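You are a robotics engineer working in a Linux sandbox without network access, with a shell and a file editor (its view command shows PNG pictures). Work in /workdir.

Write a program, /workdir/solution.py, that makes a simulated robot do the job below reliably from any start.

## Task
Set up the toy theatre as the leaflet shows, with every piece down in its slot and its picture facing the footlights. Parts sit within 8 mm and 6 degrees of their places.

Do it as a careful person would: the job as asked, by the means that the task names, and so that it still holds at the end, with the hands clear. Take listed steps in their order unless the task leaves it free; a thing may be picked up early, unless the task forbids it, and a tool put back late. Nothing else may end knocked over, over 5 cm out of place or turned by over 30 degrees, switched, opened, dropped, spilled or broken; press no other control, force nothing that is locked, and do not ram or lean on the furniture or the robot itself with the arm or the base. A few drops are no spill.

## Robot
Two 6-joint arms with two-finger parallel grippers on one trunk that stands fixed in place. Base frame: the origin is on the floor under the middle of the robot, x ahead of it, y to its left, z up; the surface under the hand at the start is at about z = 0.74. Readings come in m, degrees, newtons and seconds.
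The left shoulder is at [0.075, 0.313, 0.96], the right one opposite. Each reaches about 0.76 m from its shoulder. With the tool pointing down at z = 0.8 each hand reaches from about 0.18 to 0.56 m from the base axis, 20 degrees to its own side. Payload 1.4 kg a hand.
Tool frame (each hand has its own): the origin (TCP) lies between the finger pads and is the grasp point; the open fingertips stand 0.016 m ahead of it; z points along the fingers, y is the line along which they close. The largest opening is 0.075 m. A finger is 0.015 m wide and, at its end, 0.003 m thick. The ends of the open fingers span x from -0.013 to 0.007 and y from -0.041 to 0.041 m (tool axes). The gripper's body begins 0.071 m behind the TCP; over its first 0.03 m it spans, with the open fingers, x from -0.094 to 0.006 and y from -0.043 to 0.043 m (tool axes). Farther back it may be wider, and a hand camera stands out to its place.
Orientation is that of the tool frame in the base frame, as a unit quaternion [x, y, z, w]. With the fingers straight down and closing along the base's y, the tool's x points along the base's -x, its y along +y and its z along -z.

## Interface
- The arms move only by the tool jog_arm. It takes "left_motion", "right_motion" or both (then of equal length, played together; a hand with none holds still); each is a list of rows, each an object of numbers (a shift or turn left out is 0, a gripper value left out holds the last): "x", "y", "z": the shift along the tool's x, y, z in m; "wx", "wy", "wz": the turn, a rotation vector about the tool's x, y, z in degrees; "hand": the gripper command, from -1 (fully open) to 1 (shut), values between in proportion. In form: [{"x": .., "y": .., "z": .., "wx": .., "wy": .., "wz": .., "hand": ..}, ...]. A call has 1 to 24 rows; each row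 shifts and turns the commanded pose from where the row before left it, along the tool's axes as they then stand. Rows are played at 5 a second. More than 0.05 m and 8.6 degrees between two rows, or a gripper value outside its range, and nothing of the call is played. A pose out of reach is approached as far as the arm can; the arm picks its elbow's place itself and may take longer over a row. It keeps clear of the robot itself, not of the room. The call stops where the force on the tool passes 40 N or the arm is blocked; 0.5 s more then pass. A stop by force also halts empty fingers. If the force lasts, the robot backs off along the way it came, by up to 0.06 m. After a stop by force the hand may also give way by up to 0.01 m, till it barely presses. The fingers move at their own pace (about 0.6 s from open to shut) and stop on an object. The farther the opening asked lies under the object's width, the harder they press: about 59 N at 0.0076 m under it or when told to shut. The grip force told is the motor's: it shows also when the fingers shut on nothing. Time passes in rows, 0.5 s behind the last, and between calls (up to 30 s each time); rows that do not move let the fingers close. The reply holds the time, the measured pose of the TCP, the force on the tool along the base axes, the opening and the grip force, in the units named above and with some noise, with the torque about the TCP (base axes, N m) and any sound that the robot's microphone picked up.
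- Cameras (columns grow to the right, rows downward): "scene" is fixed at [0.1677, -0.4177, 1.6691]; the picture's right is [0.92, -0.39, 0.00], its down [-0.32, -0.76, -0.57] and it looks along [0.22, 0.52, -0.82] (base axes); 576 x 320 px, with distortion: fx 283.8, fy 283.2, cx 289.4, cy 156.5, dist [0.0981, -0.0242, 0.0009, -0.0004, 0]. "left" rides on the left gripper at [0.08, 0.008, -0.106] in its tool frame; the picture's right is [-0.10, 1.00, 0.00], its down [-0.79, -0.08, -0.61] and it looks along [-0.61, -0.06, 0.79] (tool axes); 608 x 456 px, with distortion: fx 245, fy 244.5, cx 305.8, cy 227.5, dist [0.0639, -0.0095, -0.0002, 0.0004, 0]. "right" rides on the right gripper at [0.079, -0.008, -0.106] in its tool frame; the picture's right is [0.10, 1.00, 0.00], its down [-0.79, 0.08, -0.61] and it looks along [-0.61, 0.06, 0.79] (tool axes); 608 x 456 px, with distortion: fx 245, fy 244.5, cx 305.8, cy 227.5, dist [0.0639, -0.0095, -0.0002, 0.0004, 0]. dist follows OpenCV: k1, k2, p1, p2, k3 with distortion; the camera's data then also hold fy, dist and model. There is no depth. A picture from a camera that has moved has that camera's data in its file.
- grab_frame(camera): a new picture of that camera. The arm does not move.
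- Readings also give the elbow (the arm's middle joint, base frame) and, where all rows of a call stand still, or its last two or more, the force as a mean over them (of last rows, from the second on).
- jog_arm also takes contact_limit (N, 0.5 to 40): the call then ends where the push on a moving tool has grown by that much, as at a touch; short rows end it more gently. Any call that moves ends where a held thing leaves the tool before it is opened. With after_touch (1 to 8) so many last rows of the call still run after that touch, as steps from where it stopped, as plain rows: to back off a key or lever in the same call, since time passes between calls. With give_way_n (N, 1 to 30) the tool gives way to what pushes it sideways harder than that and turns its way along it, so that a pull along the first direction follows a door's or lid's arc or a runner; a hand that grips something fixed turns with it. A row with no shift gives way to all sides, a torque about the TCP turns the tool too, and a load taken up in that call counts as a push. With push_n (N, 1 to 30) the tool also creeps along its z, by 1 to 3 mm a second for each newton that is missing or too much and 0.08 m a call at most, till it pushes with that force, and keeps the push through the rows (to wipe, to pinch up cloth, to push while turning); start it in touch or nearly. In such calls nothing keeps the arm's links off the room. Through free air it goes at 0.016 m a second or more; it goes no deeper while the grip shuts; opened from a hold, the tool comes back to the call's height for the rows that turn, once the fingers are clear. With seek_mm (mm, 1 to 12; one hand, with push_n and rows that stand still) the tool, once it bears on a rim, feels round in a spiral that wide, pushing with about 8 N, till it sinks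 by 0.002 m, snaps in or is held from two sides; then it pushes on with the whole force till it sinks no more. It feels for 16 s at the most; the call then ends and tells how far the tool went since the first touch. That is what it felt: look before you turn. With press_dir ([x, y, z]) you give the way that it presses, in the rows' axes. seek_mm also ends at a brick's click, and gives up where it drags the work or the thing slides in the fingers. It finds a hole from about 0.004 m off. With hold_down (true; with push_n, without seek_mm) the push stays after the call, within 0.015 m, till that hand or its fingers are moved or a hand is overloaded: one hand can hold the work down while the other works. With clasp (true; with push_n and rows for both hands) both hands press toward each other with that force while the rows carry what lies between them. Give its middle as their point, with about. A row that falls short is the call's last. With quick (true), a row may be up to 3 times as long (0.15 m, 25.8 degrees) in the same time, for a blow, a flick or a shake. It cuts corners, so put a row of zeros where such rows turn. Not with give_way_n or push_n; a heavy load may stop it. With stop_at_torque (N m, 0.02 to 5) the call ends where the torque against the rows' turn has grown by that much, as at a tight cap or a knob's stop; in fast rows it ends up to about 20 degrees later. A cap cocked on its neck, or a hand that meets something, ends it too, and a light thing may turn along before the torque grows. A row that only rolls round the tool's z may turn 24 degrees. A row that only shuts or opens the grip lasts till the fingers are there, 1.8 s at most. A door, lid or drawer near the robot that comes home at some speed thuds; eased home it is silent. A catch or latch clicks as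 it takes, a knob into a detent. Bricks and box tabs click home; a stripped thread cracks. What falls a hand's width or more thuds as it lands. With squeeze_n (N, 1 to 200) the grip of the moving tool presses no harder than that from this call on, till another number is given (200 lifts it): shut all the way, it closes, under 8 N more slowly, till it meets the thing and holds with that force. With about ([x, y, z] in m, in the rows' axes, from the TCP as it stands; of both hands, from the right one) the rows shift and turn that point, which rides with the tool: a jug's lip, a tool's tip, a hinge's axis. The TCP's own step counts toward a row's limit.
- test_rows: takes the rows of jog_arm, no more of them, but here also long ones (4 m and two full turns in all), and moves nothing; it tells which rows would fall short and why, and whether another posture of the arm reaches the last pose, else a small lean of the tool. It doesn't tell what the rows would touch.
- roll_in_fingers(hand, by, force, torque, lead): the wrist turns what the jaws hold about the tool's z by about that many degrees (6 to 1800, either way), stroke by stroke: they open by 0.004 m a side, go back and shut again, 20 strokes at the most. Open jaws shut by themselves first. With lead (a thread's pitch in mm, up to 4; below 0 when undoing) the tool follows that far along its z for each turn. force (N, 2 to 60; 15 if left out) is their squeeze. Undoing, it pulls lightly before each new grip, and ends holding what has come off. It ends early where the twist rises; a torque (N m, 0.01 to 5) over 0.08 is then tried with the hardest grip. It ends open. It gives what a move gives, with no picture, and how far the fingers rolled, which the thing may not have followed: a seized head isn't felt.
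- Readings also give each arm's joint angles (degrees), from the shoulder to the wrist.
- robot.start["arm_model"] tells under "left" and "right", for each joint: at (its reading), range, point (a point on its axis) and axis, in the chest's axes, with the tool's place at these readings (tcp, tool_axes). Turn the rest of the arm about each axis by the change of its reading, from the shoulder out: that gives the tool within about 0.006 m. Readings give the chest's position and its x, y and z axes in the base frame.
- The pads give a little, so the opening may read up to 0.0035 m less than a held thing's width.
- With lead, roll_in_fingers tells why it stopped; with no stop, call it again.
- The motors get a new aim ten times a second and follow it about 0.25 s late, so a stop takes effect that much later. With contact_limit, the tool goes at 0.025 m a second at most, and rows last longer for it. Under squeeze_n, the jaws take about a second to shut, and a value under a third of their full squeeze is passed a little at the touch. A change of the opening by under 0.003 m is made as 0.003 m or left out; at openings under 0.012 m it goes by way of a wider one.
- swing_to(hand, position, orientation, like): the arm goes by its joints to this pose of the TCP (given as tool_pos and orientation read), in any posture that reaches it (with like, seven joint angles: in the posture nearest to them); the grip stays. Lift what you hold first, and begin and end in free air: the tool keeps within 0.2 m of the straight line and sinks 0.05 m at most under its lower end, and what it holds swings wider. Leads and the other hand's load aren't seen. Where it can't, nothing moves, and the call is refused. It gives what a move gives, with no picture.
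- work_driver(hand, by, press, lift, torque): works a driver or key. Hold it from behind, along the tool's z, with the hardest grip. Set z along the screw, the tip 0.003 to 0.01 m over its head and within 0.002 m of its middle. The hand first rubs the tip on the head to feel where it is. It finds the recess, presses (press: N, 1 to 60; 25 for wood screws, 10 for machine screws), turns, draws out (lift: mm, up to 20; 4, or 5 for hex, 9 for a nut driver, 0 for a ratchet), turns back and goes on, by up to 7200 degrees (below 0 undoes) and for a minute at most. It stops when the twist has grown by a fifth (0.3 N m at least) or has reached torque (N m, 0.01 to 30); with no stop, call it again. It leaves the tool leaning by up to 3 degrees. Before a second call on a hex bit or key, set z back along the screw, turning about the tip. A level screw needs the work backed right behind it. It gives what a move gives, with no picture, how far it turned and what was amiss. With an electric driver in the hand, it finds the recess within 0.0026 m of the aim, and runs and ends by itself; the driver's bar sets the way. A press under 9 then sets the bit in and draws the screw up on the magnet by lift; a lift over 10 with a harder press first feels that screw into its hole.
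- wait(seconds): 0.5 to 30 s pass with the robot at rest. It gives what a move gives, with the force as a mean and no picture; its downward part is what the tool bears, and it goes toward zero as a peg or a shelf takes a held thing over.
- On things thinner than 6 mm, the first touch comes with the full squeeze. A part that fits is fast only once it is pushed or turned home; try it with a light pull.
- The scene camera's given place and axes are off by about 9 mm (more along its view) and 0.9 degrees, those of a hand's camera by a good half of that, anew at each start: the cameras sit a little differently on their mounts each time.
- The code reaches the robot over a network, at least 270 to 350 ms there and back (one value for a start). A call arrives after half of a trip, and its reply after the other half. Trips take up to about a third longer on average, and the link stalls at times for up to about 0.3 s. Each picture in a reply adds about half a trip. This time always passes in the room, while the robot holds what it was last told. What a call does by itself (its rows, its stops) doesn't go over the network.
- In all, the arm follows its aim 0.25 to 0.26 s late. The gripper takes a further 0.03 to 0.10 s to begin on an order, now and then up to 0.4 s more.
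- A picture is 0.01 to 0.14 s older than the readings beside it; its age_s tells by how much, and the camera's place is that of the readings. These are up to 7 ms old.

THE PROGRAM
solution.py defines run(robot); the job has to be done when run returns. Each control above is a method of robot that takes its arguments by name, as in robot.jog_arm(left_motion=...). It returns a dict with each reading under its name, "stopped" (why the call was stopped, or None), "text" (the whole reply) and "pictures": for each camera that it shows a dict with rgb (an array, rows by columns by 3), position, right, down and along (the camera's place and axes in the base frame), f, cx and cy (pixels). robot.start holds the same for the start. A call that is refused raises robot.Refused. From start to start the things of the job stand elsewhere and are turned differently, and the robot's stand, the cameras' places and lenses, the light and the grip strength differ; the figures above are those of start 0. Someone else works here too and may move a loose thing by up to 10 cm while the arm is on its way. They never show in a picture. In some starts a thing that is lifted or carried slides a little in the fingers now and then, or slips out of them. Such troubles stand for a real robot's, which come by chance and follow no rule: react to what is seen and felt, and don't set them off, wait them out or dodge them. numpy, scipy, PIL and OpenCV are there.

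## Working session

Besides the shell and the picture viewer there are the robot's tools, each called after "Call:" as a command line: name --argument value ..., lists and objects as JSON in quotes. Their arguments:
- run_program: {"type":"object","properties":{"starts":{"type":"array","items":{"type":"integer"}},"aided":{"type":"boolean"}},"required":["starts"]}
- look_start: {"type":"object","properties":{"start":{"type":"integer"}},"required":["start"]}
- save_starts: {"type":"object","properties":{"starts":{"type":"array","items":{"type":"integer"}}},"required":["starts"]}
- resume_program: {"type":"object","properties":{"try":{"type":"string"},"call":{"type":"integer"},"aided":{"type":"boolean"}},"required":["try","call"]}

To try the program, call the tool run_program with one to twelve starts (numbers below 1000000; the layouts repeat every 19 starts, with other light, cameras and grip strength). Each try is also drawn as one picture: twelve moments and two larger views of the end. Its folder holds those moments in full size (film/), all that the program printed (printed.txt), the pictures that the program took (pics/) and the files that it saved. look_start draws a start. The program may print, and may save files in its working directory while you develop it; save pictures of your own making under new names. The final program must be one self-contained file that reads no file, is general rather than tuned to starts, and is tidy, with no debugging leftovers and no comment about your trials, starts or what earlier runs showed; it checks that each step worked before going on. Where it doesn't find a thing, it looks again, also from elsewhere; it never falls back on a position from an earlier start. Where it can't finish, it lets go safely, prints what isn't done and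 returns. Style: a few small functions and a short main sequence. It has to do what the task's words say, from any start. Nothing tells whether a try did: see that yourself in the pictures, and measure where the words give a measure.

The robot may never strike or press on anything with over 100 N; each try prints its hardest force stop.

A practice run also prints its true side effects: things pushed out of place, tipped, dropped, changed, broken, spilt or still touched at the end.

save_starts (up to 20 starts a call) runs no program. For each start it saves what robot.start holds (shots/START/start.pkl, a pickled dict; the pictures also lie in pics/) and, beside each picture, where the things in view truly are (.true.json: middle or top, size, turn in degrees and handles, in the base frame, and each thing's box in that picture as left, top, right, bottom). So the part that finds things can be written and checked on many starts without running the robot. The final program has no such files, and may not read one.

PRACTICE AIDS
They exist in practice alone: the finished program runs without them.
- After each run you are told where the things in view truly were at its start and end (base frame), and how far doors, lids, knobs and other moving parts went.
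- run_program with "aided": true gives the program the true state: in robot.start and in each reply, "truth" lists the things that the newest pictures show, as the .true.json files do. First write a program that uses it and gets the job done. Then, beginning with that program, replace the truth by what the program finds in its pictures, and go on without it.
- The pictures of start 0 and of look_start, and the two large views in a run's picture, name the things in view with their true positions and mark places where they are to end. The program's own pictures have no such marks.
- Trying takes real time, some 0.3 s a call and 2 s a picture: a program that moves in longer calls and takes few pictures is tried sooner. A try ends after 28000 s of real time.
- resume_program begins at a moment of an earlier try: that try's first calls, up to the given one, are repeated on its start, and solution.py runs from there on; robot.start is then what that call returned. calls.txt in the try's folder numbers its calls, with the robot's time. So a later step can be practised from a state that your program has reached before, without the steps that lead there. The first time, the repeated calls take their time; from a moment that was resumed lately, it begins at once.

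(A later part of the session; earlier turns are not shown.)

```bash
cd /workdir && wc -l src/* && cat src/00_head* src/10_things* src/20_arm*
```

```text
    73 src/00_head.py
   256 src/10_things.py
   115 src/20_arm.py
   151 src/30_scene.py
   272 src/40_vision.py
   126 src/50_motion.py
   188 src/60_paths.py
   288 src/70_looking.py
   205 src/80_grips.py
    84 src/84_fallen.py
    90 src/85_finding.py
   253 src/90_actions.py
    71 src/99_main.py
  2172 total
"""Sets up the toy theatre: finds the boards, then seats every part in the order of the leaflet.

Lengths are in metres and angles in radians; only the drawings of the things are in millimetres.
"""
from contextlib import contextmanager, suppress
from functools import cached_property
from itertools import permutations, product
from types import SimpleNamespace

import cv2
import numpy as np
from scipy.spatial.distance import cdist
from scipy.spatial.transform import Rotation

MM = 0.001
DEG = np.pi / 180
UP = np.array([0.0, 0.0, 1.0])
RNG = np.random.default_rng(1)


# ---------------------------------------------------------------- poses

def rigid(shift=(0, 0, 0), turn=(0, 0, 0)):
    pose = np.eye(4)
    pose[:3, :3] = cv2.Rodrigues(np.array(turn, float))[0]
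    pose[:3, 3] = shift
    return pose


def inverse(pose):
    return np.linalg.inv(pose)


def carried(pose, points):
    return points @ pose[:3, :3].T + pose[:3, 3]


def twist_between(a, b):
    """Shift and turn from pose a to pose b, in the axes of a."""
    step = inverse(a) @ b
    return np.r_[step[:3, 3], Rotation.from_matrix(step[:3, :3]).as_rotvec()]


def adjoint(pose):
    """Takes a twist in the axes of the pose to the outer axes."""
    out = np.zeros((6, 6))
    out[:3, :3] = out[3:, 3:] = pose[:3, :3]
    out[:3, 3:] = np.cross(pose[:3, 3], pose[:3, :3].T).T
    return out


def carried_twists(twists, point):
    """How a point moves with each of the twists (columns)."""
    return twists[:3] + np.cross(twists[3:].T, point).T


def norm(vectors):
    return np.sqrt((vectors * vectors).sum(-1))


def unit(vectors):
    return vectors / np.maximum(norm(vectors), 1e-12)[..., None]


def spread(shift_mm, turn_deg):
    """Standard deviations of a twist."""
    return np.r_[np.ones(3) * MM * shift_mm, np.ones(3) * DEG * turn_deg]


def sliding(shift_mm, turn_deg):
    """The same for a thing that stays level."""
    return spread([shift_mm, shift_mm, 0], [0, 0, turn_deg])


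# ---------------------------------------------------------------- drawings of the things

COLOURS = dict(
    outside=(0, 0, 0), unknown=(0, 0, 0), table=(198, 130, 62), pine=(200, 160, 100), pine_side=(147, 105, 60), oak=(188, 140, 86),
    oak_side=(104, 60, 28), hole=(64, 40, 20), ply=(190, 148, 90), ply_rim=(199, 158, 97), finger=(45, 42, 40),
    brass=(140, 88, 18), brass_top=(170, 135, 45), bulb=(195, 180, 135), paper=(220, 210, 190),
    blue=(48, 68, 92), teal=(48, 94, 78), green=(73, 98, 42), olive=(102, 79, 37), brown=(130, 80, 38), bark=(73, 49, 23),
    grey=(134, 120, 96), slate=(74, 65, 49), black=(55, 37, 26), red=(133, 40, 31), gold=(176, 130, 52),
    white=(204, 190, 160), cream=(203, 180, 136), sea=(63, 89, 91), hill=(106, 110, 88), sun=(209, 173, 78),
    cloud=(212, 200, 173), haze=(187, 168, 132), mist=(159, 161, 144), air=(119, 143, 151))
BLENDING = ('haze', 'mist', 'air')
INK = {name: i for i, name in enumerate(COLOURS)}
PALETTE = np.array(list(COLOURS.values()), np.float32)
UNPAINTED = [INK[name] for name in ('table', 'pine', 'pine_side', 'oak', 'ply', 'ply_rim', 'brass', 'brass_top')]
TABLE_Z = 0.74
TAB_DEPTH = 22
SLOT_WIDTH = 5.6


def box(left, right, low, high):
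    return [(left, low), (right, low), (right, high), (left, high)]


def mirrored(half):
    return half + [(-x, y) for x, y in half[::-1] if x]


def oval(x, y, half_width, half_height):
    angles = np.arange(24) * np.pi / 12
    return list(zip(x + half_width * np.cos(angles), y + half_height * np.sin(angles)))


def waves(count, half_width, height):
    steps = np.arange(4 * count + 1)
    crest = zip(half_width * (1 - steps / (2 * count)), height - 8.5 * np.abs(np.sin(np.pi * steps / 4)))
    return [(half_width, 0), *crest, (-half_width, 0)]


def bands(*tops_and_inks):
    """Level stripes of paint, from the bottom up."""
    tops = [0, *tops_and_inks[::2]]
    return [(ink, box(-200, 200, low, high)) for low, high, ink in zip(tops, tops[1:], tops_and_inks[1::2])]


def along_lines(starts, ends, step=0.001):
    """Evenly spaced points on straight lines, and the direction of each."""
    counts = np.maximum(np.round(norm(ends - starts) / step).astype(int), 1)
    line = np.repeat(np.arange(len(starts)), counts)
    part = np.concatenate([(np.arange(n) + 0.5) / n for n in counts])
    return starts[line] + part[:, None] * (ends - starts)[line], unit(ends - starts)[line]


def outside_both(a, b):
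    """Distance from a corner, given the distances from its two square sides."""
    return np.hypot(np.maximum(a, 0), np.maximum(b, 0)) + np.minimum(np.maximum(a, b), 0)


class Shape:
    """An outline in x and y, drawn out along z from `back` to `front`, with paint on its front."""
    CELL = 0.25 * MM

    def __init__(self, outline, back, front, ground, rim, paint=()):
        self.outline = np.array(outline, float) * MM
        self.back, self.front, self.ground, self.rim = back * MM, front * MM, INK[ground], INK[rim]
        self.low = np.r_[self.outline.min(0), self.back]
        self.high = np.r_[self.outline.max(0), self.front]
        self.origin = self.low[:2] - 0.03
        self.picture = np.zeros(((self.high[:2] + 0.03 - self.origin) / self.CELL).astype(int)[::-1], np.uint8)
        self._fill(self.outline, self.ground)
        inside = (self.picture > 0).astype(np.uint8)
        patches = [np.array(patch, float) * MM for _, patch in paint]
        for (ink, _), patch in zip(paint, patches):
            self._fill(patch, INK[ink])
        self.picture *= inside
        self.middle = np.r_[self.origin + self.CELL * np.argwhere(inside).mean(0)[::-1], (self.back + self.front) / 2]
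        self.field = self.CELL * (cv2.distanceTransform(1 - inside, cv2.DIST_L2, 5) - cv2.distanceTransform(inside, cv2.DIST_L2, 5))
        self.edge_points, self.edge_ways = self._edges([patch for (ink, _), patch in zip(paint, patches) if ink not in BLENDING])

    def _fill(self, polygon, ink):
        cells = ((polygon - self.origin) / self.CELL - 0.5) * 16
        cv2.fillPoly(self.picture, [np.round(cells).astype(np.int32)], ink, shift=4)

    def _edges(self, patches):
        def at(polygon, z):
            return np.c_[polygon, np.full(len(polygon), z)]

        faces = [self.front] if self.front - self.back > 0.01 else [self.front, self.back]
        points, ways = along_lines(np.vstack([at(self.outline, z) for z in faces]), np.vstack([at(np.roll(self.outline, 1, 0), z) for z in faces]))
        for patch in patches:
            more, more_ways = along_lines(at(patch, self.front), at(np.roll(patch, 1, 0), self.front))
            keep = self.read(self.field, more) < -0.001
            points, ways = np.vstack([points, more[keep]]), np.vstack([ways, more_ways[keep]])
        _, first = np.unique(np.round(points / (0.2 * MM)), axis=0, return_index=True)
        first.sort()
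        return points[first], ways[first]

    def read(self, raster, points):
        cells = ((points[..., :2] - self.origin) / self.CELL).astype(int)
        return raster[np.clip(cells[..., 1], 0, raster.shape[0] - 1), np.clip(cells[..., 0], 0, raster.shape[1] - 1)]

    def distance(self, points):
        """How far points (own axes) are from the shape; below zero inside it."""
        near = np.clip(points[..., :2], self.origin, self.high[:2] + 0.03)
        aside = self.read(self.field, near) + 0.7 * norm(points[..., :2] - near)
        return outside_both(aside, np.maximum(points[..., 2] - self.front, self.back - points[..., 2]))

    def edges(self, eye):
        return self.edge_points, self.edge_ways

    def balls(self):
        ring = np.c_[self.outline, np.full(len(self.outline), (self.back + self.front) / 2)]
        points = along_lines(ring, np.roll(ring, 1, 0))[0][::9]
        return points, np.full(len(points), (self.front - self.back) / 2)

    def hit(self, eye, rays):
        """Where rays (own axes) first meet the shape: the multiple of each ray, and the ink there."""
        depth, ink = np.full(len(rays), np.inf), np.zeros(len(rays), int)
        rays = np.where(np.abs(rays) < 1e-9, 1e-9, rays)
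        a, b = (self.low - eye) / rays, (self.high - eye) / rays
        near = np.flatnonzero(np.maximum(np.minimum(a, b).max(1), 0) <= np.maximum(a, b).min(1))
        rays = rays[near]
        start = self.outline - eye[:2]
        side = np.roll(self.outline, 1, 0) - self.outline
        slant = rays[:, :1] * side[:, 1] - rays[:, 1:2] * side[:, 0] + 1e-15
        reach = (start[:, 0] * side[:, 1] - start[:, 1] * side[:, 0]) / slant
        part = (start[:, 0] * rays[:, 1:2] - start[:, 1] * rays[:, :1]) / slant
        z = eye[2] + reach * rays[:, 2:]
        to_rim = np.where((part >= 0) & (part <= 1) & (z >= self.back) & (z <= self.front) & (reach > 0), reach, np.inf).min(1)
        from_front = eye[2] > self.front
        to_face = ((self.front if from_front else self.back) - eye[2]) / rays[:, 2]
        face_ink = self.read(self.picture, eye + to_face[:, None] * rays)
        to_face[(face_ink == 0) | (to_face <= 0)] = np.inf
        depth[near] = np.minimum(to_rim, to_face)
        ink[near] = np.where(to_face < to_rim, face_ink if from_front else self.ground, self.rim)
        return depth, ink


class Lamp:
    """A footlight: a bulb on a barrel on a peg, all round the y axis."""
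    PEG, PEG_RADIUS, BARREL, RADIUS, BULB, BULB_RADIUS = np.array([14, 3, 12.3, 9, 19, 7]) * MM
    low, high = np.array([-RADIUS, -PEG, -RADIUS]), np.array([RADIUS, BULB + BULB_RADIUS, RADIUS])
    middle = np.array([0, BARREL / 2, 0])

    def distances(self, points):
        out, y = np.hypot(points[..., 0], points[..., 2]), points[..., 1]
        return np.array([outside_both(out - self.PEG_RADIUS, np.maximum(y, -self.PEG - y)),
                         outside_both(out - self.RADIUS, np.maximum(y - self.BARREL, -y)), np.hypot(out, y - self.BULB) - self.BULB_RADIUS])

    def distance(self, points):
        return self.distances(points).min(0)

    def balls(self):
        return np.outer([-11, -5, 6, 19], [0, MM, 0]), np.array([3, 3, 10, 7]) * MM

    def edges(self, eye):
        x, y, z = np.eye(3)
        side, angles = unit(np.cross(y, eye)), np.arange(25)[:, None] * np.pi / 12
        lines = [self.RADIUS * (np.cos(angles) * x + np.sin(angles) * z) + height * y for height in (0, self.BARREL)]
        lines += [self.BULB_RADIUS * (np.cos(angles) * side + np.sin(angles) * unit(np.cross(side, eye - self.BULB * y))) + self.BULB * y]
        lines += [sign * radius * side + np.outer([0, length], y) for sign in (-1, 1)
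                  for radius, length in ((self.RADIUS, self.BARREL), (self.PEG_RADIUS, 2 * MM - self.PEG))]
        return along_lines(np.vstack([line[:-1] for line in lines]), np.vstack([line[1:] for line in lines]))

    def hit(self, eye, rays):
        depth, ink = np.full(len(rays), np.inf), np.zeros(len(rays), int)
        near = np.flatnonzero((norm(np.cross(unit(rays), eye)) < 0.028) & (rays @ eye < 0))
        if len(near):
            ways, way = unit(rays[near]), np.full(len(near), norm(eye) - 0.028)
            for _ in range(24):
                points = eye + way[:, None] * ways
                distances = self.distances(points)
                way += distances.min(0)
            depth[near] = np.where(distances.min(0) < 0.1 * MM, way / norm(rays[near]), np.inf)
            ink[near] = np.select([distances.argmin(0) == 2, points[:, 1] > self.BARREL - 0.01 * MM], [INK['bulb'], INK['brass_top']], INK['brass'])
        return depth, ink


def cutout(figure, tabs, seat, stock, paint):
    """A piece of scenery. Tabs are (middle, length); seat is its place on the stage, stock its holder and place there."""
    outline = list(figure)
    for middle, length in tabs:
        tab = [(middle - x, y) for x, y in mirrored([(length / 2, 0), (length / 2, 4 - TAB_DEPTH), (length / 2 - 1.5, -TAB_DEPTH)])]
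        foot = [i for i in range(len(outline)) if outline[i - 1][1] == outline[i][1] == 0 and outline[i - 1][0] < middle < outline[i][0]]
        outline[foot[0]:foot[0]] = tab
    return SimpleNamespace(shape=Shape(outline, -2.5, 2.5, 'ply', 'ply_rim', paint), tabs=tabs, seat=seat, stock=stock)


ARCH = mirrored([(0, 133), (46, 139), (70, 127.5), (99, 118), (99, 0), (135, 0), (135, 170), (0, 194)])
CUTOUTS = {
    'teal wave': cutout(waves(5, 66, 29), [(0, 90)], (0, -8), ('right holder', 60, -30), bands(29, 'white') + [('teal', waves(5, 66, 26.2))]),
    'blue wave': cutout(waves(4, 58, 50), [(0, 70)], (0, 60), ('left holder', 0, -30), bands(50, 'white') + [('blue', waves(4, 58, 46.8))]),
    'ship': cutout([(30.5, 0), (45, 31), (33.5, 31), (20.5, 71), (7, 87), (7, 98), (-10.5, 98), (-10.5, 87), (-27, 71), (-35, 31), (-45, 31), (-35, 0)],
                   [(0, 36)], (5, 26), ('right holder', -70.6, -30),
                   bands(8, 'blue', 19.4, 'black', 25.2, 'gold', 31, 'black', 86.7, 'cream', 98, 'red')
                   + [('black', oval(x, 22.3, 1.7, 1.7)) for x in range(-28, 29, 8)]),
    'castle': cutout(mirrored([(27.5, 0), (26, 25), (19.5, 30), (19.5, 109), (23.5, 113), (23.5, 130), (12.5, 130), (12.5, 124), (5.5, 124), (5.5, 130)]),
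                     [(0, 30)], (88, 60), ('left holder', -60, 30),
                     bands(29.7, 'green', 130, 'grey') + [('black', box(-4, 4, y, y + 15)) for y in (50, 90)]),
    'lighthouse': cutout(mirrored([(27, 0), (24, 22), (16, 29.5), (12, 104), (13.7, 104), (13.7, 108), (9, 108), (9, 122), (0, 136)]),
                         [(0, 30)], (-88, 60), ('right holder', 60, 30),
                         bands(29.5, 'slate', 46, 'white', 62, 'red', 78, 'white', 94, 'red', 104, 'white', 108, 'black', 122, 'gold', 136, 'black')),
    'tree': cutout(mirrored([(26, 0), (24, 16), (7.5, 17.5), (6.5, 36), (24, 46), (28, 78), (25, 105), (17, 130), (0, 146)]),
                   [(0, 30)], (100, -36), ('left holder', 60, 30),
                   bands(16, 'olive', 146, 'green') + [('bark', mirrored([(8, 16), (7, 36), (0, 85)]))]),
    'cliff': cutout([(27, 0), (22, 28), (12.5, 55), (14, 80), (6.5, 105), (10, 128), (-1, 139), (-27, 142), (-27, 0)],
                    [(0, 30)], (-100, -36), ('right holder', -60, 30), bands(124.3, 'brown', 142, 'green')),
    'sky': cutout(mirrored([(115, 0), (115, 160)]), [(-60, 40), (60, 40)], (0, 96), ('left holder', 0, 90),
                  bands(51.5, 'sea', 90, 'haze', 125, 'mist', 160, 'air')
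                  + [('hill', [(-112, 51.5), (-14, 51.5), (-70, 70)]), ('sun', oval(35.5, 85, 14.3, 14.3))]
                  + [('cloud', oval(x, y, 35, 8)) for x, y in ((-59.5, 126.5), (-9.5, 106.5), (55.5, 136.5))]),
    'arch': cutout(ARCH, [(-116.3, 24), (116.3, 24)], (0, -72), ('right holder', 0, 90),
                   bands(194, 'gold') + [('red', mirrored([(0, 134.3), (46, 140.5), (70, 129), (100.5, 119.3), (100.5, 0), (136, 0), (136, 165.3), (0, 189)])),
                                         ('gold', box(-140, 140, 149.5, 156.5)), ('gold', oval(0, 172, 16, 11.3)), ('blue', oval(0, 172, 11, 7))]
                   + [patch for x in (-117, 117) for patch in (('cream', box(x - 12.5, x + 12.5, 17, 132)),
                                                               ('gold', box(x - 16.5, x + 16, 7, 17)), ('gold', box(x - 16.5, x + 16, 132, 141.5)))]),
}
LAMP, LAMPS, LAMP_SEATS, LAMP_STOCK = Lamp(), ('first footlight', 'second footlight'), [(-60, -100), (60, -100)], (0, -85)
HOLDERS = ('left holder', 'right holder')


def slots(cutouts_and_places):
    return [('hole', box(x + middle - (length + 1) / 2, x + middle + (length + 1) / 2, y - SLOT_WIDTH / 2, y + SLOT_WIDTH / 2))
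            for piece, (x, y) in cutouts_and_places for middle, length in piece.tabs]


def sockets(places):
    return [('hole', box(x - 3.9, x + 3.9, y - 3.9, y + 3.9)) for x, y in places]


def holder(name):
    stock = [(piece, piece.stock[1:]) for piece in CUTOUTS.values() if piece.stock[0] == name]
    return Shape(box(-137.5, 137.5, -110, 110), -32, 0, 'pine', 'pine_side', slots(stock) + sockets([LAMP_STOCK]))


BOARDS = {
    'stage': Shape(box(-140, 140, -117.5, 117.5), -48, 0, 'oak', 'oak_side',
                   slots((piece, piece.seat) for piece in CUTOUTS.values()) + sockets(LAMP_SEATS)),
    **{name: holder(name) for name in HOLDERS},
    'leaflet': Shape(box(-210, 210, 0, 300), -40, 0, 'paper', 'unknown',
                     [('brown', box(93, 176, 13, 84)), ('brown', [(-188, 214), (-93, 194), (-72, 240), (-165, 252)])]),
}
SHAPES = {**BOARDS, **{name: piece.shape for name, piece in CUTOUTS.items()}, **dict.fromkeys(LAMPS, LAMP)}
STAND = Shape(box(-200, 145, -400, 400), -120, 0, 'unknown', 'unknown'), rigid((0, 0, 0.86))
POLE = Shape(box(-130, 20, -60, 60), 0, 800, 'unknown', 'unknown'), rigid((0, 0, 0.86))


def board_pose(name, x, y, turn):
    place = rigid((x, y, TABLE_Z), (0, 0, turn))
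    return place @ (rigid(turn=(61.5 * DEG, 0, 0)) if name == 'leaflet' else rigid((0, 0, -BOARDS[name].back)))


def standing(x, y):
    """Pose, on a board, of a part that stands at (x, y) mm with its picture to the board's front."""
    return rigid((x * MM, y * MM, 0), (np.pi / 2, 0, 0))


# ---------------------------------------------------------------- the arms
# Joint angles are counted so that both arms are alike: swing, shoulder, elbow, pitch, yaw and roll.

SIDES = {'left': 1, 'right': -1}
UPPER_ARM, FOREARM, FOREARM_KINK, WRIST = 0.264, 0.2522, 13.76 * DEG, 0.074
WRIST_TO_TCP = np.array([0.0444, 0, 0.1662])
JOINT_LOW = np.array([-110, -60, 28, -88, -84, -118]) * DEG
JOINT_HIGH = np.array([110, 118, 165, 88, 84, 118]) * DEG
OPEN = 0.075
LINK_BALLS = 12


def camera_mount(side):
    sign = SIDES[side]
    return rigid((0.0795, 0.0078 * sign, -0.1057), (0, 0, (90 + 5.59 * sign) * DEG)) @ rigid(turn=(-37.76 * DEG, 0, 0))


def finger_outlines(gap):
    """The two fingers as their own camera sees them, from the inner root round the tip to the outer root."""
    one = np.array([(-46, 2, -30.4), (-18.4, 0.4, 1.4), (-5.3, 0.3, 15.6), (4.5, 0.5, 16), (6.1, 2.7, 16.1), (5.9, 7.9, -11.5), (6.7, 23.1, -50.4)])
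    one = one * MM + [0, gap / 2, 0]
    return one, (one * [1, -1, 1])[::-1]


def shoulder(side):
    return np.array([0.06, 0.3 * SIDES[side], 0.96])


def arm_geometry(side, q):
    """Tool pose, and a point on and the direction of each joint's axis. Takes many postures at once."""
    def leaning(angle):
        return ahead * np.sin(angle)[..., None] + UP * np.cos(angle)[..., None]

    swing, lift, bend, pitch, yaw, roll = np.moveaxis(q, -1, 0)
    ahead = np.stack([np.cos(swing), np.sin(swing), 0 * swing], -1)
    across = np.cross(UP, ahead)
    root = shoulder(side) + 0 * ahead
    top = root + 0.02 * ahead
    elbow = top + UPPER_ARM * leaning(lift)
    wrist = elbow + FOREARM * leaning(lift + bend - FOREARM_KINK)
    link = leaning(lift + bend + pitch)
    centre = wrist + WRIST * link
    normal = np.cross(link, across)
    z = link * np.cos(yaw)[..., None] + across * np.sin(yaw)[..., None]
    x = -normal * np.cos(roll)[..., None] + np.cross(normal, z) * np.sin(roll)[..., None]
    pose = np.zeros(swing.shape + (4, 4))
    pose[..., :3, :] = np.stack([x, np.cross(z, x), z, centre + WRIST_TO_TCP[0] * x + WRIST_TO_TCP[2] * z], -1)
    pose[..., 3, 3] = 1
    return pose, np.stack([root, top, elbow, wrist, centre, centre], -2), np.stack([UP + 0 * x, across, across, across, normal, z], -2)


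def tool_pose(side, q):
    return arm_geometry(side, q)[0]


def joint_angles(side, pose):
    """The posture that brings the tool to a pose. Takes many poses at once."""
    x, y, z, tcp = np.moveaxis(pose[..., :3, :], -1, 0)
    centre = tcp - WRIST_TO_TCP[0] * x - WRIST_TO_TCP[2] * z - shoulder(side)
    swing = np.arctan2(centre[..., 1], centre[..., 0])
    ahead = np.stack([np.cos(swing), np.sin(swing), 0 * swing], -1)
    across = np.cross(UP, ahead)
    slope = np.arctan2((z * ahead).sum(-1), z[..., 2]) % (2 * np.pi)
    normal = np.cross(ahead * np.sin(slope)[..., None] + UP * np.cos(slope)[..., None], across)
    out = norm(centre[..., :2]) - 0.02 - WRIST * np.sin(slope)
    high = centre[..., 2] - WRIST * np.cos(slope)
    fold = np.arccos(np.clip((out ** 2 + high ** 2 - UPPER_ARM ** 2 - FOREARM ** 2) / (2 * UPPER_ARM * FOREARM), -1, 1))
    lift = np.arctan2(out, high) - np.arctan2(FOREARM * np.sin(fold), UPPER_ARM + FOREARM * np.cos(fold))
    bend = fold + FOREARM_KINK
    yaw = np.arcsin(np.clip((z * across).sum(-1), -1, 1))
    roll = np.arctan2((y * normal).sum(-1), -(x * normal).sum(-1))
    return np.stack([swing, lift, bend, slope - lift - bend, yaw, roll], -1)


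def joint_room(q):
    """How far a posture is from the nearest joint limit, or from having the wrist over the shoulder."""
    lift, bend, pitch = q[..., 1], q[..., 2], q[..., 3]
    out = 0.02 + UPPER_ARM * np.sin(lift) + FOREARM * np.sin(lift + bend - FOREARM_KINK) + WRIST * np.sin(lift + bend + pitch)
    return np.minimum(np.minimum(q - JOINT_LOW, JOINT_HIGH - q).min(-1), (out - 0.07) / 0.3)


def hand_balls(gap):
    """Balls (x, y, z, radius in the tool's axes) that fill the fingers, the gripper and its camera."""
    finger = [(13, 1.5, 3, (3.5, -0.5, -4.5)), (5, 2, 4, (3, -4, -10.5)), (-6, 3, 5, (2, -8, -19)), (-18, 5, 7, (0, -14, -27)),
              (-33, 8, 9.5, (-2, -20, -38)), (-52, 12, 13, (-6, -26, -46, -66))]
    balls = [(x, sign * (gap / 2 / MM + y), z, r) for z, y, r, xs in finger for x in xs for sign in (-1, 1)]
    balls += [(x, y, -82, 18) for x in (-9, -32, -56, -79) for y in (-34, 0, 34)]
    balls += [(-44, 0, z, 33) for z in (-110, -140, -170)]
    balls += [(x, 0, -122, 10) for x in (0, 20, 40, 60)] + [(92, 0, -120, 22)]
    return np.array(balls) * MM


def arm_balls(side, q, gap):
    """Centres (base axes) and radii of balls that fill the hand and the arm; the hand's come first."""
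    pose, joints, axes = arm_geometry(side, q)
    hand = hand_balls(gap)
    top, elbow, wrist, centre = (joints[..., i, :] for i in (1, 2, 3, 4))
    links = [(centre + 0.055 * axes[..., 4, :], 0.035), (centre + 0.08 * axes[..., 4, :], 0.035), (wrist, 0.042), (elbow, 0.05)]
    links += [(wrist + (elbow - wrist) * t, 0.038) for t in (0.2, 0.4, 0.6, 0.8)]
    links += [(elbow + (top - elbow) * t, 0.045) for t in (0.25, 0.5, 0.75, 1)]
    in_hand = hand[:, :3] @ np.swapaxes(pose[..., :3, :3], -1, -2) + pose[..., None, :3, 3]
    return np.concatenate([in_hand, np.stack([p for p, _ in links], -2)], -2), np.r_[hand[:, 3], [r for _, r in links]]


def read_posture(side, reading):
    sign, angles = SIDES[side], np.array(reading[side + '_joint angles'])
    pose = tool_pose(side, np.array([-sign * angles[0], angles[1], angles[3], angles[4], sign * (angles[5] - 90), -sign * angles[6]]) * DEG)
    pose[:3, 3] = reading[side + '_tool_pos']
    return joint_angles(side, pose)


def camera_pose(picture):
    return rigid(picture['position'], Rotation.from_matrix(np.c_[picture['right'], picture['down'], picture['along']]).as_rotvec())
```

```bash
cd /workdir && cat src/90_actions* src/99_main*
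```

```text
# ---------------------------------------------------------------- handling things

TAPS = [np.sqrt(max(n - 1, 0)) * MM * np.array([np.sin(2.4 * n), np.cos(2.4 * n)]) for n in range(12)]
IN_HAND = spread([1.2, 0.2, 1.2], [0.3, 1.2, 0.3])


def near(shop, arm, tool):
    """Brings an arm to the open space that is nearest to a tool pose."""
    q = arm.reach(tool)
    if arm.room(q) < 0:
        raise Trouble(f'a place is beyond the {arm.side} arm')
    shop.go(arm, way_out(Space(arm, shop.other(arm) if shop.other(arm).load else None), q)[0][-1])


def grasp(shop, arm, part, index, turn=np.eye(4)):
    """Shuts a hand on a part, and returns the grip as it came out. For a grip by the edges the fingertips feel for the ground."""
    thing, grip, width = shop.things[part.name], turn @ part.grips[index], part.widths[index]
    by_edges = not part.is_lamp and width > 0.01
    arm.set_gap(width + AJAR)
    near(shop, arm, thing.pose() @ grip @ BACK_OFF)
    view = shop.look(arm.side)
    if not shop.holding(thing):
        confirm(shop, view, thing)
    shop.go(arm, arm.reach(thing.pose() @ grip @ BACK_OFF))
    shop.look(arm.side)
    arm.line(thing.pose() @ grip @ rigid((0, 0, 0.007 * by_edges)), 0.005, free=not by_edges)
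    arm.set_gap(0)
    if abs(arm.gap + MM - width) > (7 if by_edges else 2.2) * MM:
        arm.release()
        view = examine(shop, arm, part, thing.pose())
        confirm(shop, view, thing)
        if view.shares.get(thing, 1) < 0.45:
            shop.lose(thing)
        raise Trouble(f'the fingers missed the {part.name}')
    miss = twist_between(thing.pose() @ grip, arm.pose()) * [1, 0, 1, 0, 1, 0]
    return grip @ rigid(miss[:3], miss[3:])


def hold(arm, thing, grip):
    thing.put(arm.link, inverse(grip), spread(0, 2) if thing.shape is LAMP else spread(2, 4) * (arm.gap > 0.01))
    thing.doubt(IN_HAND, arm.pose())
    arm.load = thing
    arm.servo.doubt(0.15 * DEG)


def take(shop, part):
    cost, arm, index = first_grip(shop, part)
    if np.isinf(cost):
        raise Trouble(f'the {part.name} cannot be reached')
    with part.trying(index):
        thing = shop.things[part.name]
        hold(arm, thing, grasp(shop, arm, part, index, best_turn(arm, part, thing.pose(), index)[1]))
        arm.line(shifted(arm.pose(), UP * (part.depth + 0.008)), 0.004)


def hand_over(shop, giver, part, index):
    thing, taker = giver.load, shop.other(giver)
    turn = part.turns[np.argmin(part.handover_costs(*giver.grip())[:, index])]
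    with part.trying(index):
        shop.go(giver, meeting(giver, taker, turn @ part.grips[index], part.widths[index]))
        confirm(shop, examine(shop, taker, part, thing.pose()), thing)
        hold(taker, thing, grasp(shop, taker, part, index, turn))
        giver.release()


def lay_down(shop, arm, part, pose):
    thing = arm.load
    pose = pose @ best_turn(arm, part, pose)[1]
    near(shop, arm, shifted(pose @ inverse(thing.local), UP * 0.015))
    shop.look(arm.side)
    arm.line([shifted(pose @ inverse(thing.local), UP * z) for z in (0.015, MM)], 0.004)
    put_loose(shop.scene, part.name, pose).may_have_slid(3, 6)
    arm.release()


def raised(part, pose, place):
    """How far the highest of a part's feet is over the bottom of its slot."""
    return (carried(pose, part.feet) - carried(place, part.feet))[:, 2].max()


def insert(shop, arm, part, board, place):
    """Lowers a held part lightly into a slot. Where it meets the rim, it is lifted and tried again, each time a little farther aside."""
    def tool(height, aside=(0, 0)):
        return board.pose() @ rigid((*aside, height)) @ place @ turn @ inverse(thing.local)

    def left_to_go():
        return raised(part, thing.pose(), board.pose() @ place)

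    thing, watcher, hover = arm.load, shop.watcher(arm), part.depth + 0.012
    turn = best_turn(arm, part, board.pose() @ place)[1]
    near(shop, arm, tool(hover))
    confirm(shop, shop.look(arm.side), board)
    if watcher is not arm:
        confirm(shop, examine(shop, watcher, part, tool(part.depth) @ thing.local, arm.reach(tool(part.depth))), thing)
    if np.isinf(working_strain(arm, part, tool(0), arm.gap + MM)):
        raise Trouble(f'the {part.name} has shifted in the fingers')
    shop.go(arm, arm.reach(tool(hover)))
    for aside in TAPS:
        confirm(shop, shop.look(arm.side), board)
        arm.line(tool(part.depth + 0.005, aside), 0.003)
        shop.look(watcher.side)
        arm.line([tool(part.depth + 0.002, aside), tool(part.depth - 0.01, aside)], 0.003, free=False)
        shop.look(watcher.side)
        if left_to_go() < part.depth - 0.0065:
            arm.line(tool(-MM), 0.003, free=False)
            if left_to_go() < 0.005:
                thing.put(board, place, IN_SLOT)
                arm.release()
                return check_slot(shop, part, board, place)
        arm.line(shifted(arm.pose(), UP * (hover - left_to_go())), 0.004)
    raise Trouble(f'the {part.name} does not go into its slot')


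def check_slot(shop, part, board, place):
    """Measures whether a part has come to rest down in a slot."""
    thing = shop.things[part.name]
    arms = sorted(shop.arms.values(), key=lambda arm: -norm(arm.pose()[:3, 3] - thing.pose()[:3, 3]))
    for attempt, arm in enumerate(arms[:1] + arms[::-1]):
        thing.put(board, place, spread([2, 4, 1], 1.5))
        view = examine(shop, arm, part, thing.pose()) if attempt else shop.look(arm.side)
        confirm(shop, view, board)
        if view.shares.get(thing, 0) > 0.65:
            if raised(part, thing.local, place) > 0.004 or norm(carried(thing.local, part.points) - carried(place, part.points)).max() > 0.008:
                raise Trouble(f'the {part.name} is not down in its slot')
            thing.put(board, shifted(place, [thing.local[0, 3] - place[0, 3], 0, 0]), IN_SLOT)
            return
    shop.lose(thing)
    raise Trouble(f'the {part.name} is not seen in its slot')


def carry_on(shop, arm, part):
    """Seats a held part, or else changes the grip in the cheapest way. Tells whether the part is seated."""
    stage = shop.things['stage']
    direct = best_turn(arm, part, stage.pose() @ part.seat)[0]
    options = [(direct, insert, (stage, part.seat))]
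    if direct > REGRIP:
        seating = costs_at(shop, part, stage.pose() @ part.seat)
        options += [(best_turn(arm, part, board.pose() @ place)[0] + rest, insert, (board, place))
                    for board, place, _, rest in by_rests(shop, part, seating)]
        for handovers in (1, 2):
            if min(option[0] for option in options) > seating.min() + handovers * HANDOVER + 2:
                onward = with_handover(part, seating) if handovers > 1 else seating
                costs = part.handover_costs(*arm.grip()).min(0) + part.faults + onward[list(SIDES).index(shop.other(arm).side)]
                options.append((costs.min(), hand_over, (np.argmin(costs),)))
    cost, action, arguments = best = min(options, key=lambda option: option[0])
    if np.isinf(cost):
        raise Trouble(f'the {part.name} cannot be brought to its slot')
    action(shop, arm, part, *arguments)
    return best is options[0]


def put_aside(shop, arm, part):
    """Leaves a held part on a free spot of the table, as low down as the grip allows."""
    poses = random_poses((0.2, -0.55, 0), (0.55, 0.55, 0), 4000)
    poses[:, 2, 3] = TABLE_Z + (LAMP.RADIUS if part.is_lamp else 0.003) - (poses[:, 2, :3] @ part.points.T).min(1)
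    heights = poses[:, 2, 3] + poses[:, 2, :3] @ part.points.mean(0)
    costs = strain(Space(arm), shifted(poses @ inverse(arm.load.local), UP * 0.006)[None]) + 100 * heights
    if np.isinf(costs.min()):
        raise Trouble(f'there is no room for the {part.name}')
    lay_down(shop, arm, part, poses[np.argmin(costs)])


# ---------------------------------------------------------------- bringing a board within reach

SLIDE_LIMIT, TURN_LIMIT = 0.042, 22


def awkwardness(shop, board, parts, enough=np.inf):
    """How far it goes beyond an easy reach to take the parts from a board or from beside it, or to seat them on it, each in its turn."""
    before, stage, total = shop.scene.state(), shop.things['stage'], 0
    for part in parts:
        thing = shop.things[part.name]
        if (board in (stage, thing.parent) or thing.parent is None) and total < enough:
            costs = costs_at(shop, part, stage.pose() @ part.seat if board is stage else thing.pose()) + part.faults - part.faults.min()
            total += np.clip(costs.min() - 3.5, 0, 15)
        thing.parent, thing.local = stage, part.seat
    shop.scene.restore(before)
    return total


def slides_freely(shop, board, goal):
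    moving, way = shop.scene.with_riders(board), twist_between(board.pose(), goal)
    points = np.vstack([board.shape.edges(None)[0][::5]] + [carried(thing.local, thing.shape.balls()[0]) for thing in moving[1:]])
    gaps = [gap_around(shop, carried(board.pose() @ rigid(way[:3] * t, way[3:] * t), points), moving) for t in np.linspace(0, 1, 4)]
    return min(gaps) > min(gaps[0] - MM, 0.01)


def best_handle(shop, board, goal, parts):
    """The cost of sliding a board by a cutout that stands in it, with the arm, that part and the index of the grip.

    The pinch bears little torque, so the grip should lie on the line along which the table's friction acts.
    """
    start, way, options = board.pose(), twist_between(board.pose(), goal), [(np.inf,)]
    pull = np.r_[way[:2], 0.15 ** 2 * way[5]] / np.hypot(norm(way[:2]), 0.15 * way[5])
    for part, arm in product(parts, shop.arms.values()):
        thing = shop.things.get(part.name)
        if thing and thing.parent is board and not part.is_lamp:
            x, y, height = (thing.local @ part.grips)[:, :3, 3].T
            costs = np.where(part.widths < 0.01, part.faults / 3, np.inf) + 60 * np.abs(pull[2] - x * pull[1] + y * pull[0]) + 40 * height
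            for board.local in (goal, start):
                tools = thing.pose() @ part.grips
                costs += strain(Space(arm, None, 0.005 + AJAR, without=thing), np.array([tools, tools @ BACK_OFF]))
            options.append((costs.min(), arm, part, np.argmin(costs)))
    return min(options, key=lambda option: option[0])


def better_place(shop, board, parts, left):
    """A place close to a board's own from which its parts are easier to reach, and the handle to slide it by; or None."""
    start, home, best = board.pose(), shop.homes[board.name], None
    least = awkwardness(shop, board, left)
    shifts = [np.zeros(3)] + [size * SLIDE_LIMIT * np.array([-np.cos(a), np.sin(a), 0]) for size in (0.5, 1) for a in np.arange(-2, 3) * 35 * DEG]
    for shift, turn in product(shifts if least > 2 else [], np.array([0, -0.5, 0.5, -1, 1]) * TURN_LIMIT * DEG):
        goal = shifted(home @ rigid(turn=(0, 0, turn)), shift)
        if norm(twist_between(start, goal) * [1, 1, 0, 0, 0, 0.15]) > 0.01 and slides_freely(shop, board, goal):
            board.local = goal
            cost = 1 + awkwardness(shop, board, left, least)
            board.local = start
            handle = best_handle(shop, board, goal, parts) if cost < least else (np.inf,)
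            if cost + handle[0] / 4 < least:
                least, best = cost + handle[0] / 4, (goal, *handle[1:])
    return best


def slide(shop, board, goal, arm, part, index):
    """Slides a board over the table. The soft arm lags behind its aim, so the aim is carried on by what is still missing."""
    with part.trying(index):
        grasp(shop, arm, part, index)
    held, lead = inverse(board.pose()) @ arm.pose(), np.eye(4)
    try:
        for _ in range(3):
            arm.line(goal @ lead @ held, 0.003, free=False)
            x, y, _, _, _, turn = twist_between(board.pose(), arm.pose() @ inverse(held))
            board.local = board.local @ rigid((x, y, 0), (0, 0, turn))
            board.may_have_slid(6, 3)
            confirm(shop, shop.look(arm.side), board)
            x, y, _, _, _, turn = twist_between(board.pose(), goal)
            if np.hypot(x, y) < 0.004 and abs(turn) < 2.5 * DEG:
                break
            lead = lead @ rigid(0.7 * np.clip([x, y, 0], -0.015, 0.015), (0, 0, 0.7 * np.clip(turn, -8 * DEG, 8 * DEG)))
    finally:
        arm.line(arm.pose(), free=False)
        arm.release()
        board.may_have_slid(2, 1)
    shop.look(arm.side)


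def bring_within_reach(shop, parts, left):
    for name in ('stage', *HOLDERS):
        plan = better_place(shop, shop.things[name], parts, left)
        if plan:
            slide(shop, shop.things[name], *plan)


# ---------------------------------------------------------------- the job

def share_out_sockets(shop, lamps):
    """Gives each footlight the socket that makes the two easiest to seat."""
    def effort(places):
        for lamp, place in zip(lamps, places):
            lamp.seat = standing(*place)
        return sum(min(first_grip(shop, lamp)[0], 100) for lamp in lamps)

    effort(min(permutations(LAMP_SEATS), key=effort))


def advance(shop, parts, left):
    """Takes the next step with the first of the parts that are left. Tells whether that part is now seated."""
    part = left[0]
    for name in shop.homes:
        shop.things[name].may_have_slid(0.7, 0.2)
    find_boards(shop)
    for missing in parts:
        if missing.name not in shop.things:
            (find_lamp if missing.is_lamp else find_cutout)(shop, missing)
    arm = shop.holding(shop.things[part.name])
    if arm:
        return carry_on(shop, arm, part)
    if part is parts[0]:
        share_out_sockets(shop, parts[:2])
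    if shop.things[part.name].parent and not part.is_lamp:
        bring_within_reach(shop, parts, left)
    elif np.isinf(first_grip(shop, part)[0]):
        bring_within_reach(shop, parts, [part])
    take(shop, part)
    return False


def install(shop, parts, left):
    """Works on the first of the parts that are left until it is seated. Tells whether that came about."""
    for _ in range(16):
        try:
            if advance(shop, parts, left):
                return True
        except Trouble as trouble:
            print(f'{left[0].name}: {trouble}')
            shop.recover()
    return False


def finish(shop, left):
    """Lays down what a hand still holds, and takes both hands away."""
    for arm in shop.arms.values():
        try:
            if arm.load:
                put_aside(shop, arm, left[0])
            shop.rest(arm)
        except Trouble as trouble:
            print(f'The {arm.side} hand could not be cleared: {trouble}')


def run(robot):
    shop = Workshop(robot)
    parts = [Part(name, place) for name, place in zip(LAMPS, LAMP_SEATS)] + [Part(name, piece.seat) for name, piece in CUTOUTS.items()]
    left = list(parts)
    for camera in ('scene', 'left', 'right'):
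        shop.look(camera, robot.start['pictures'][camera])
    with suppress(Trouble):
        survey(shop)
    while left and install(shop, parts, left):
        left.pop(0)
    finish(shop, left)
    print('Not done: ' + ', '.join(part.name for part in left) if left else 'The theatre is set up.')
```

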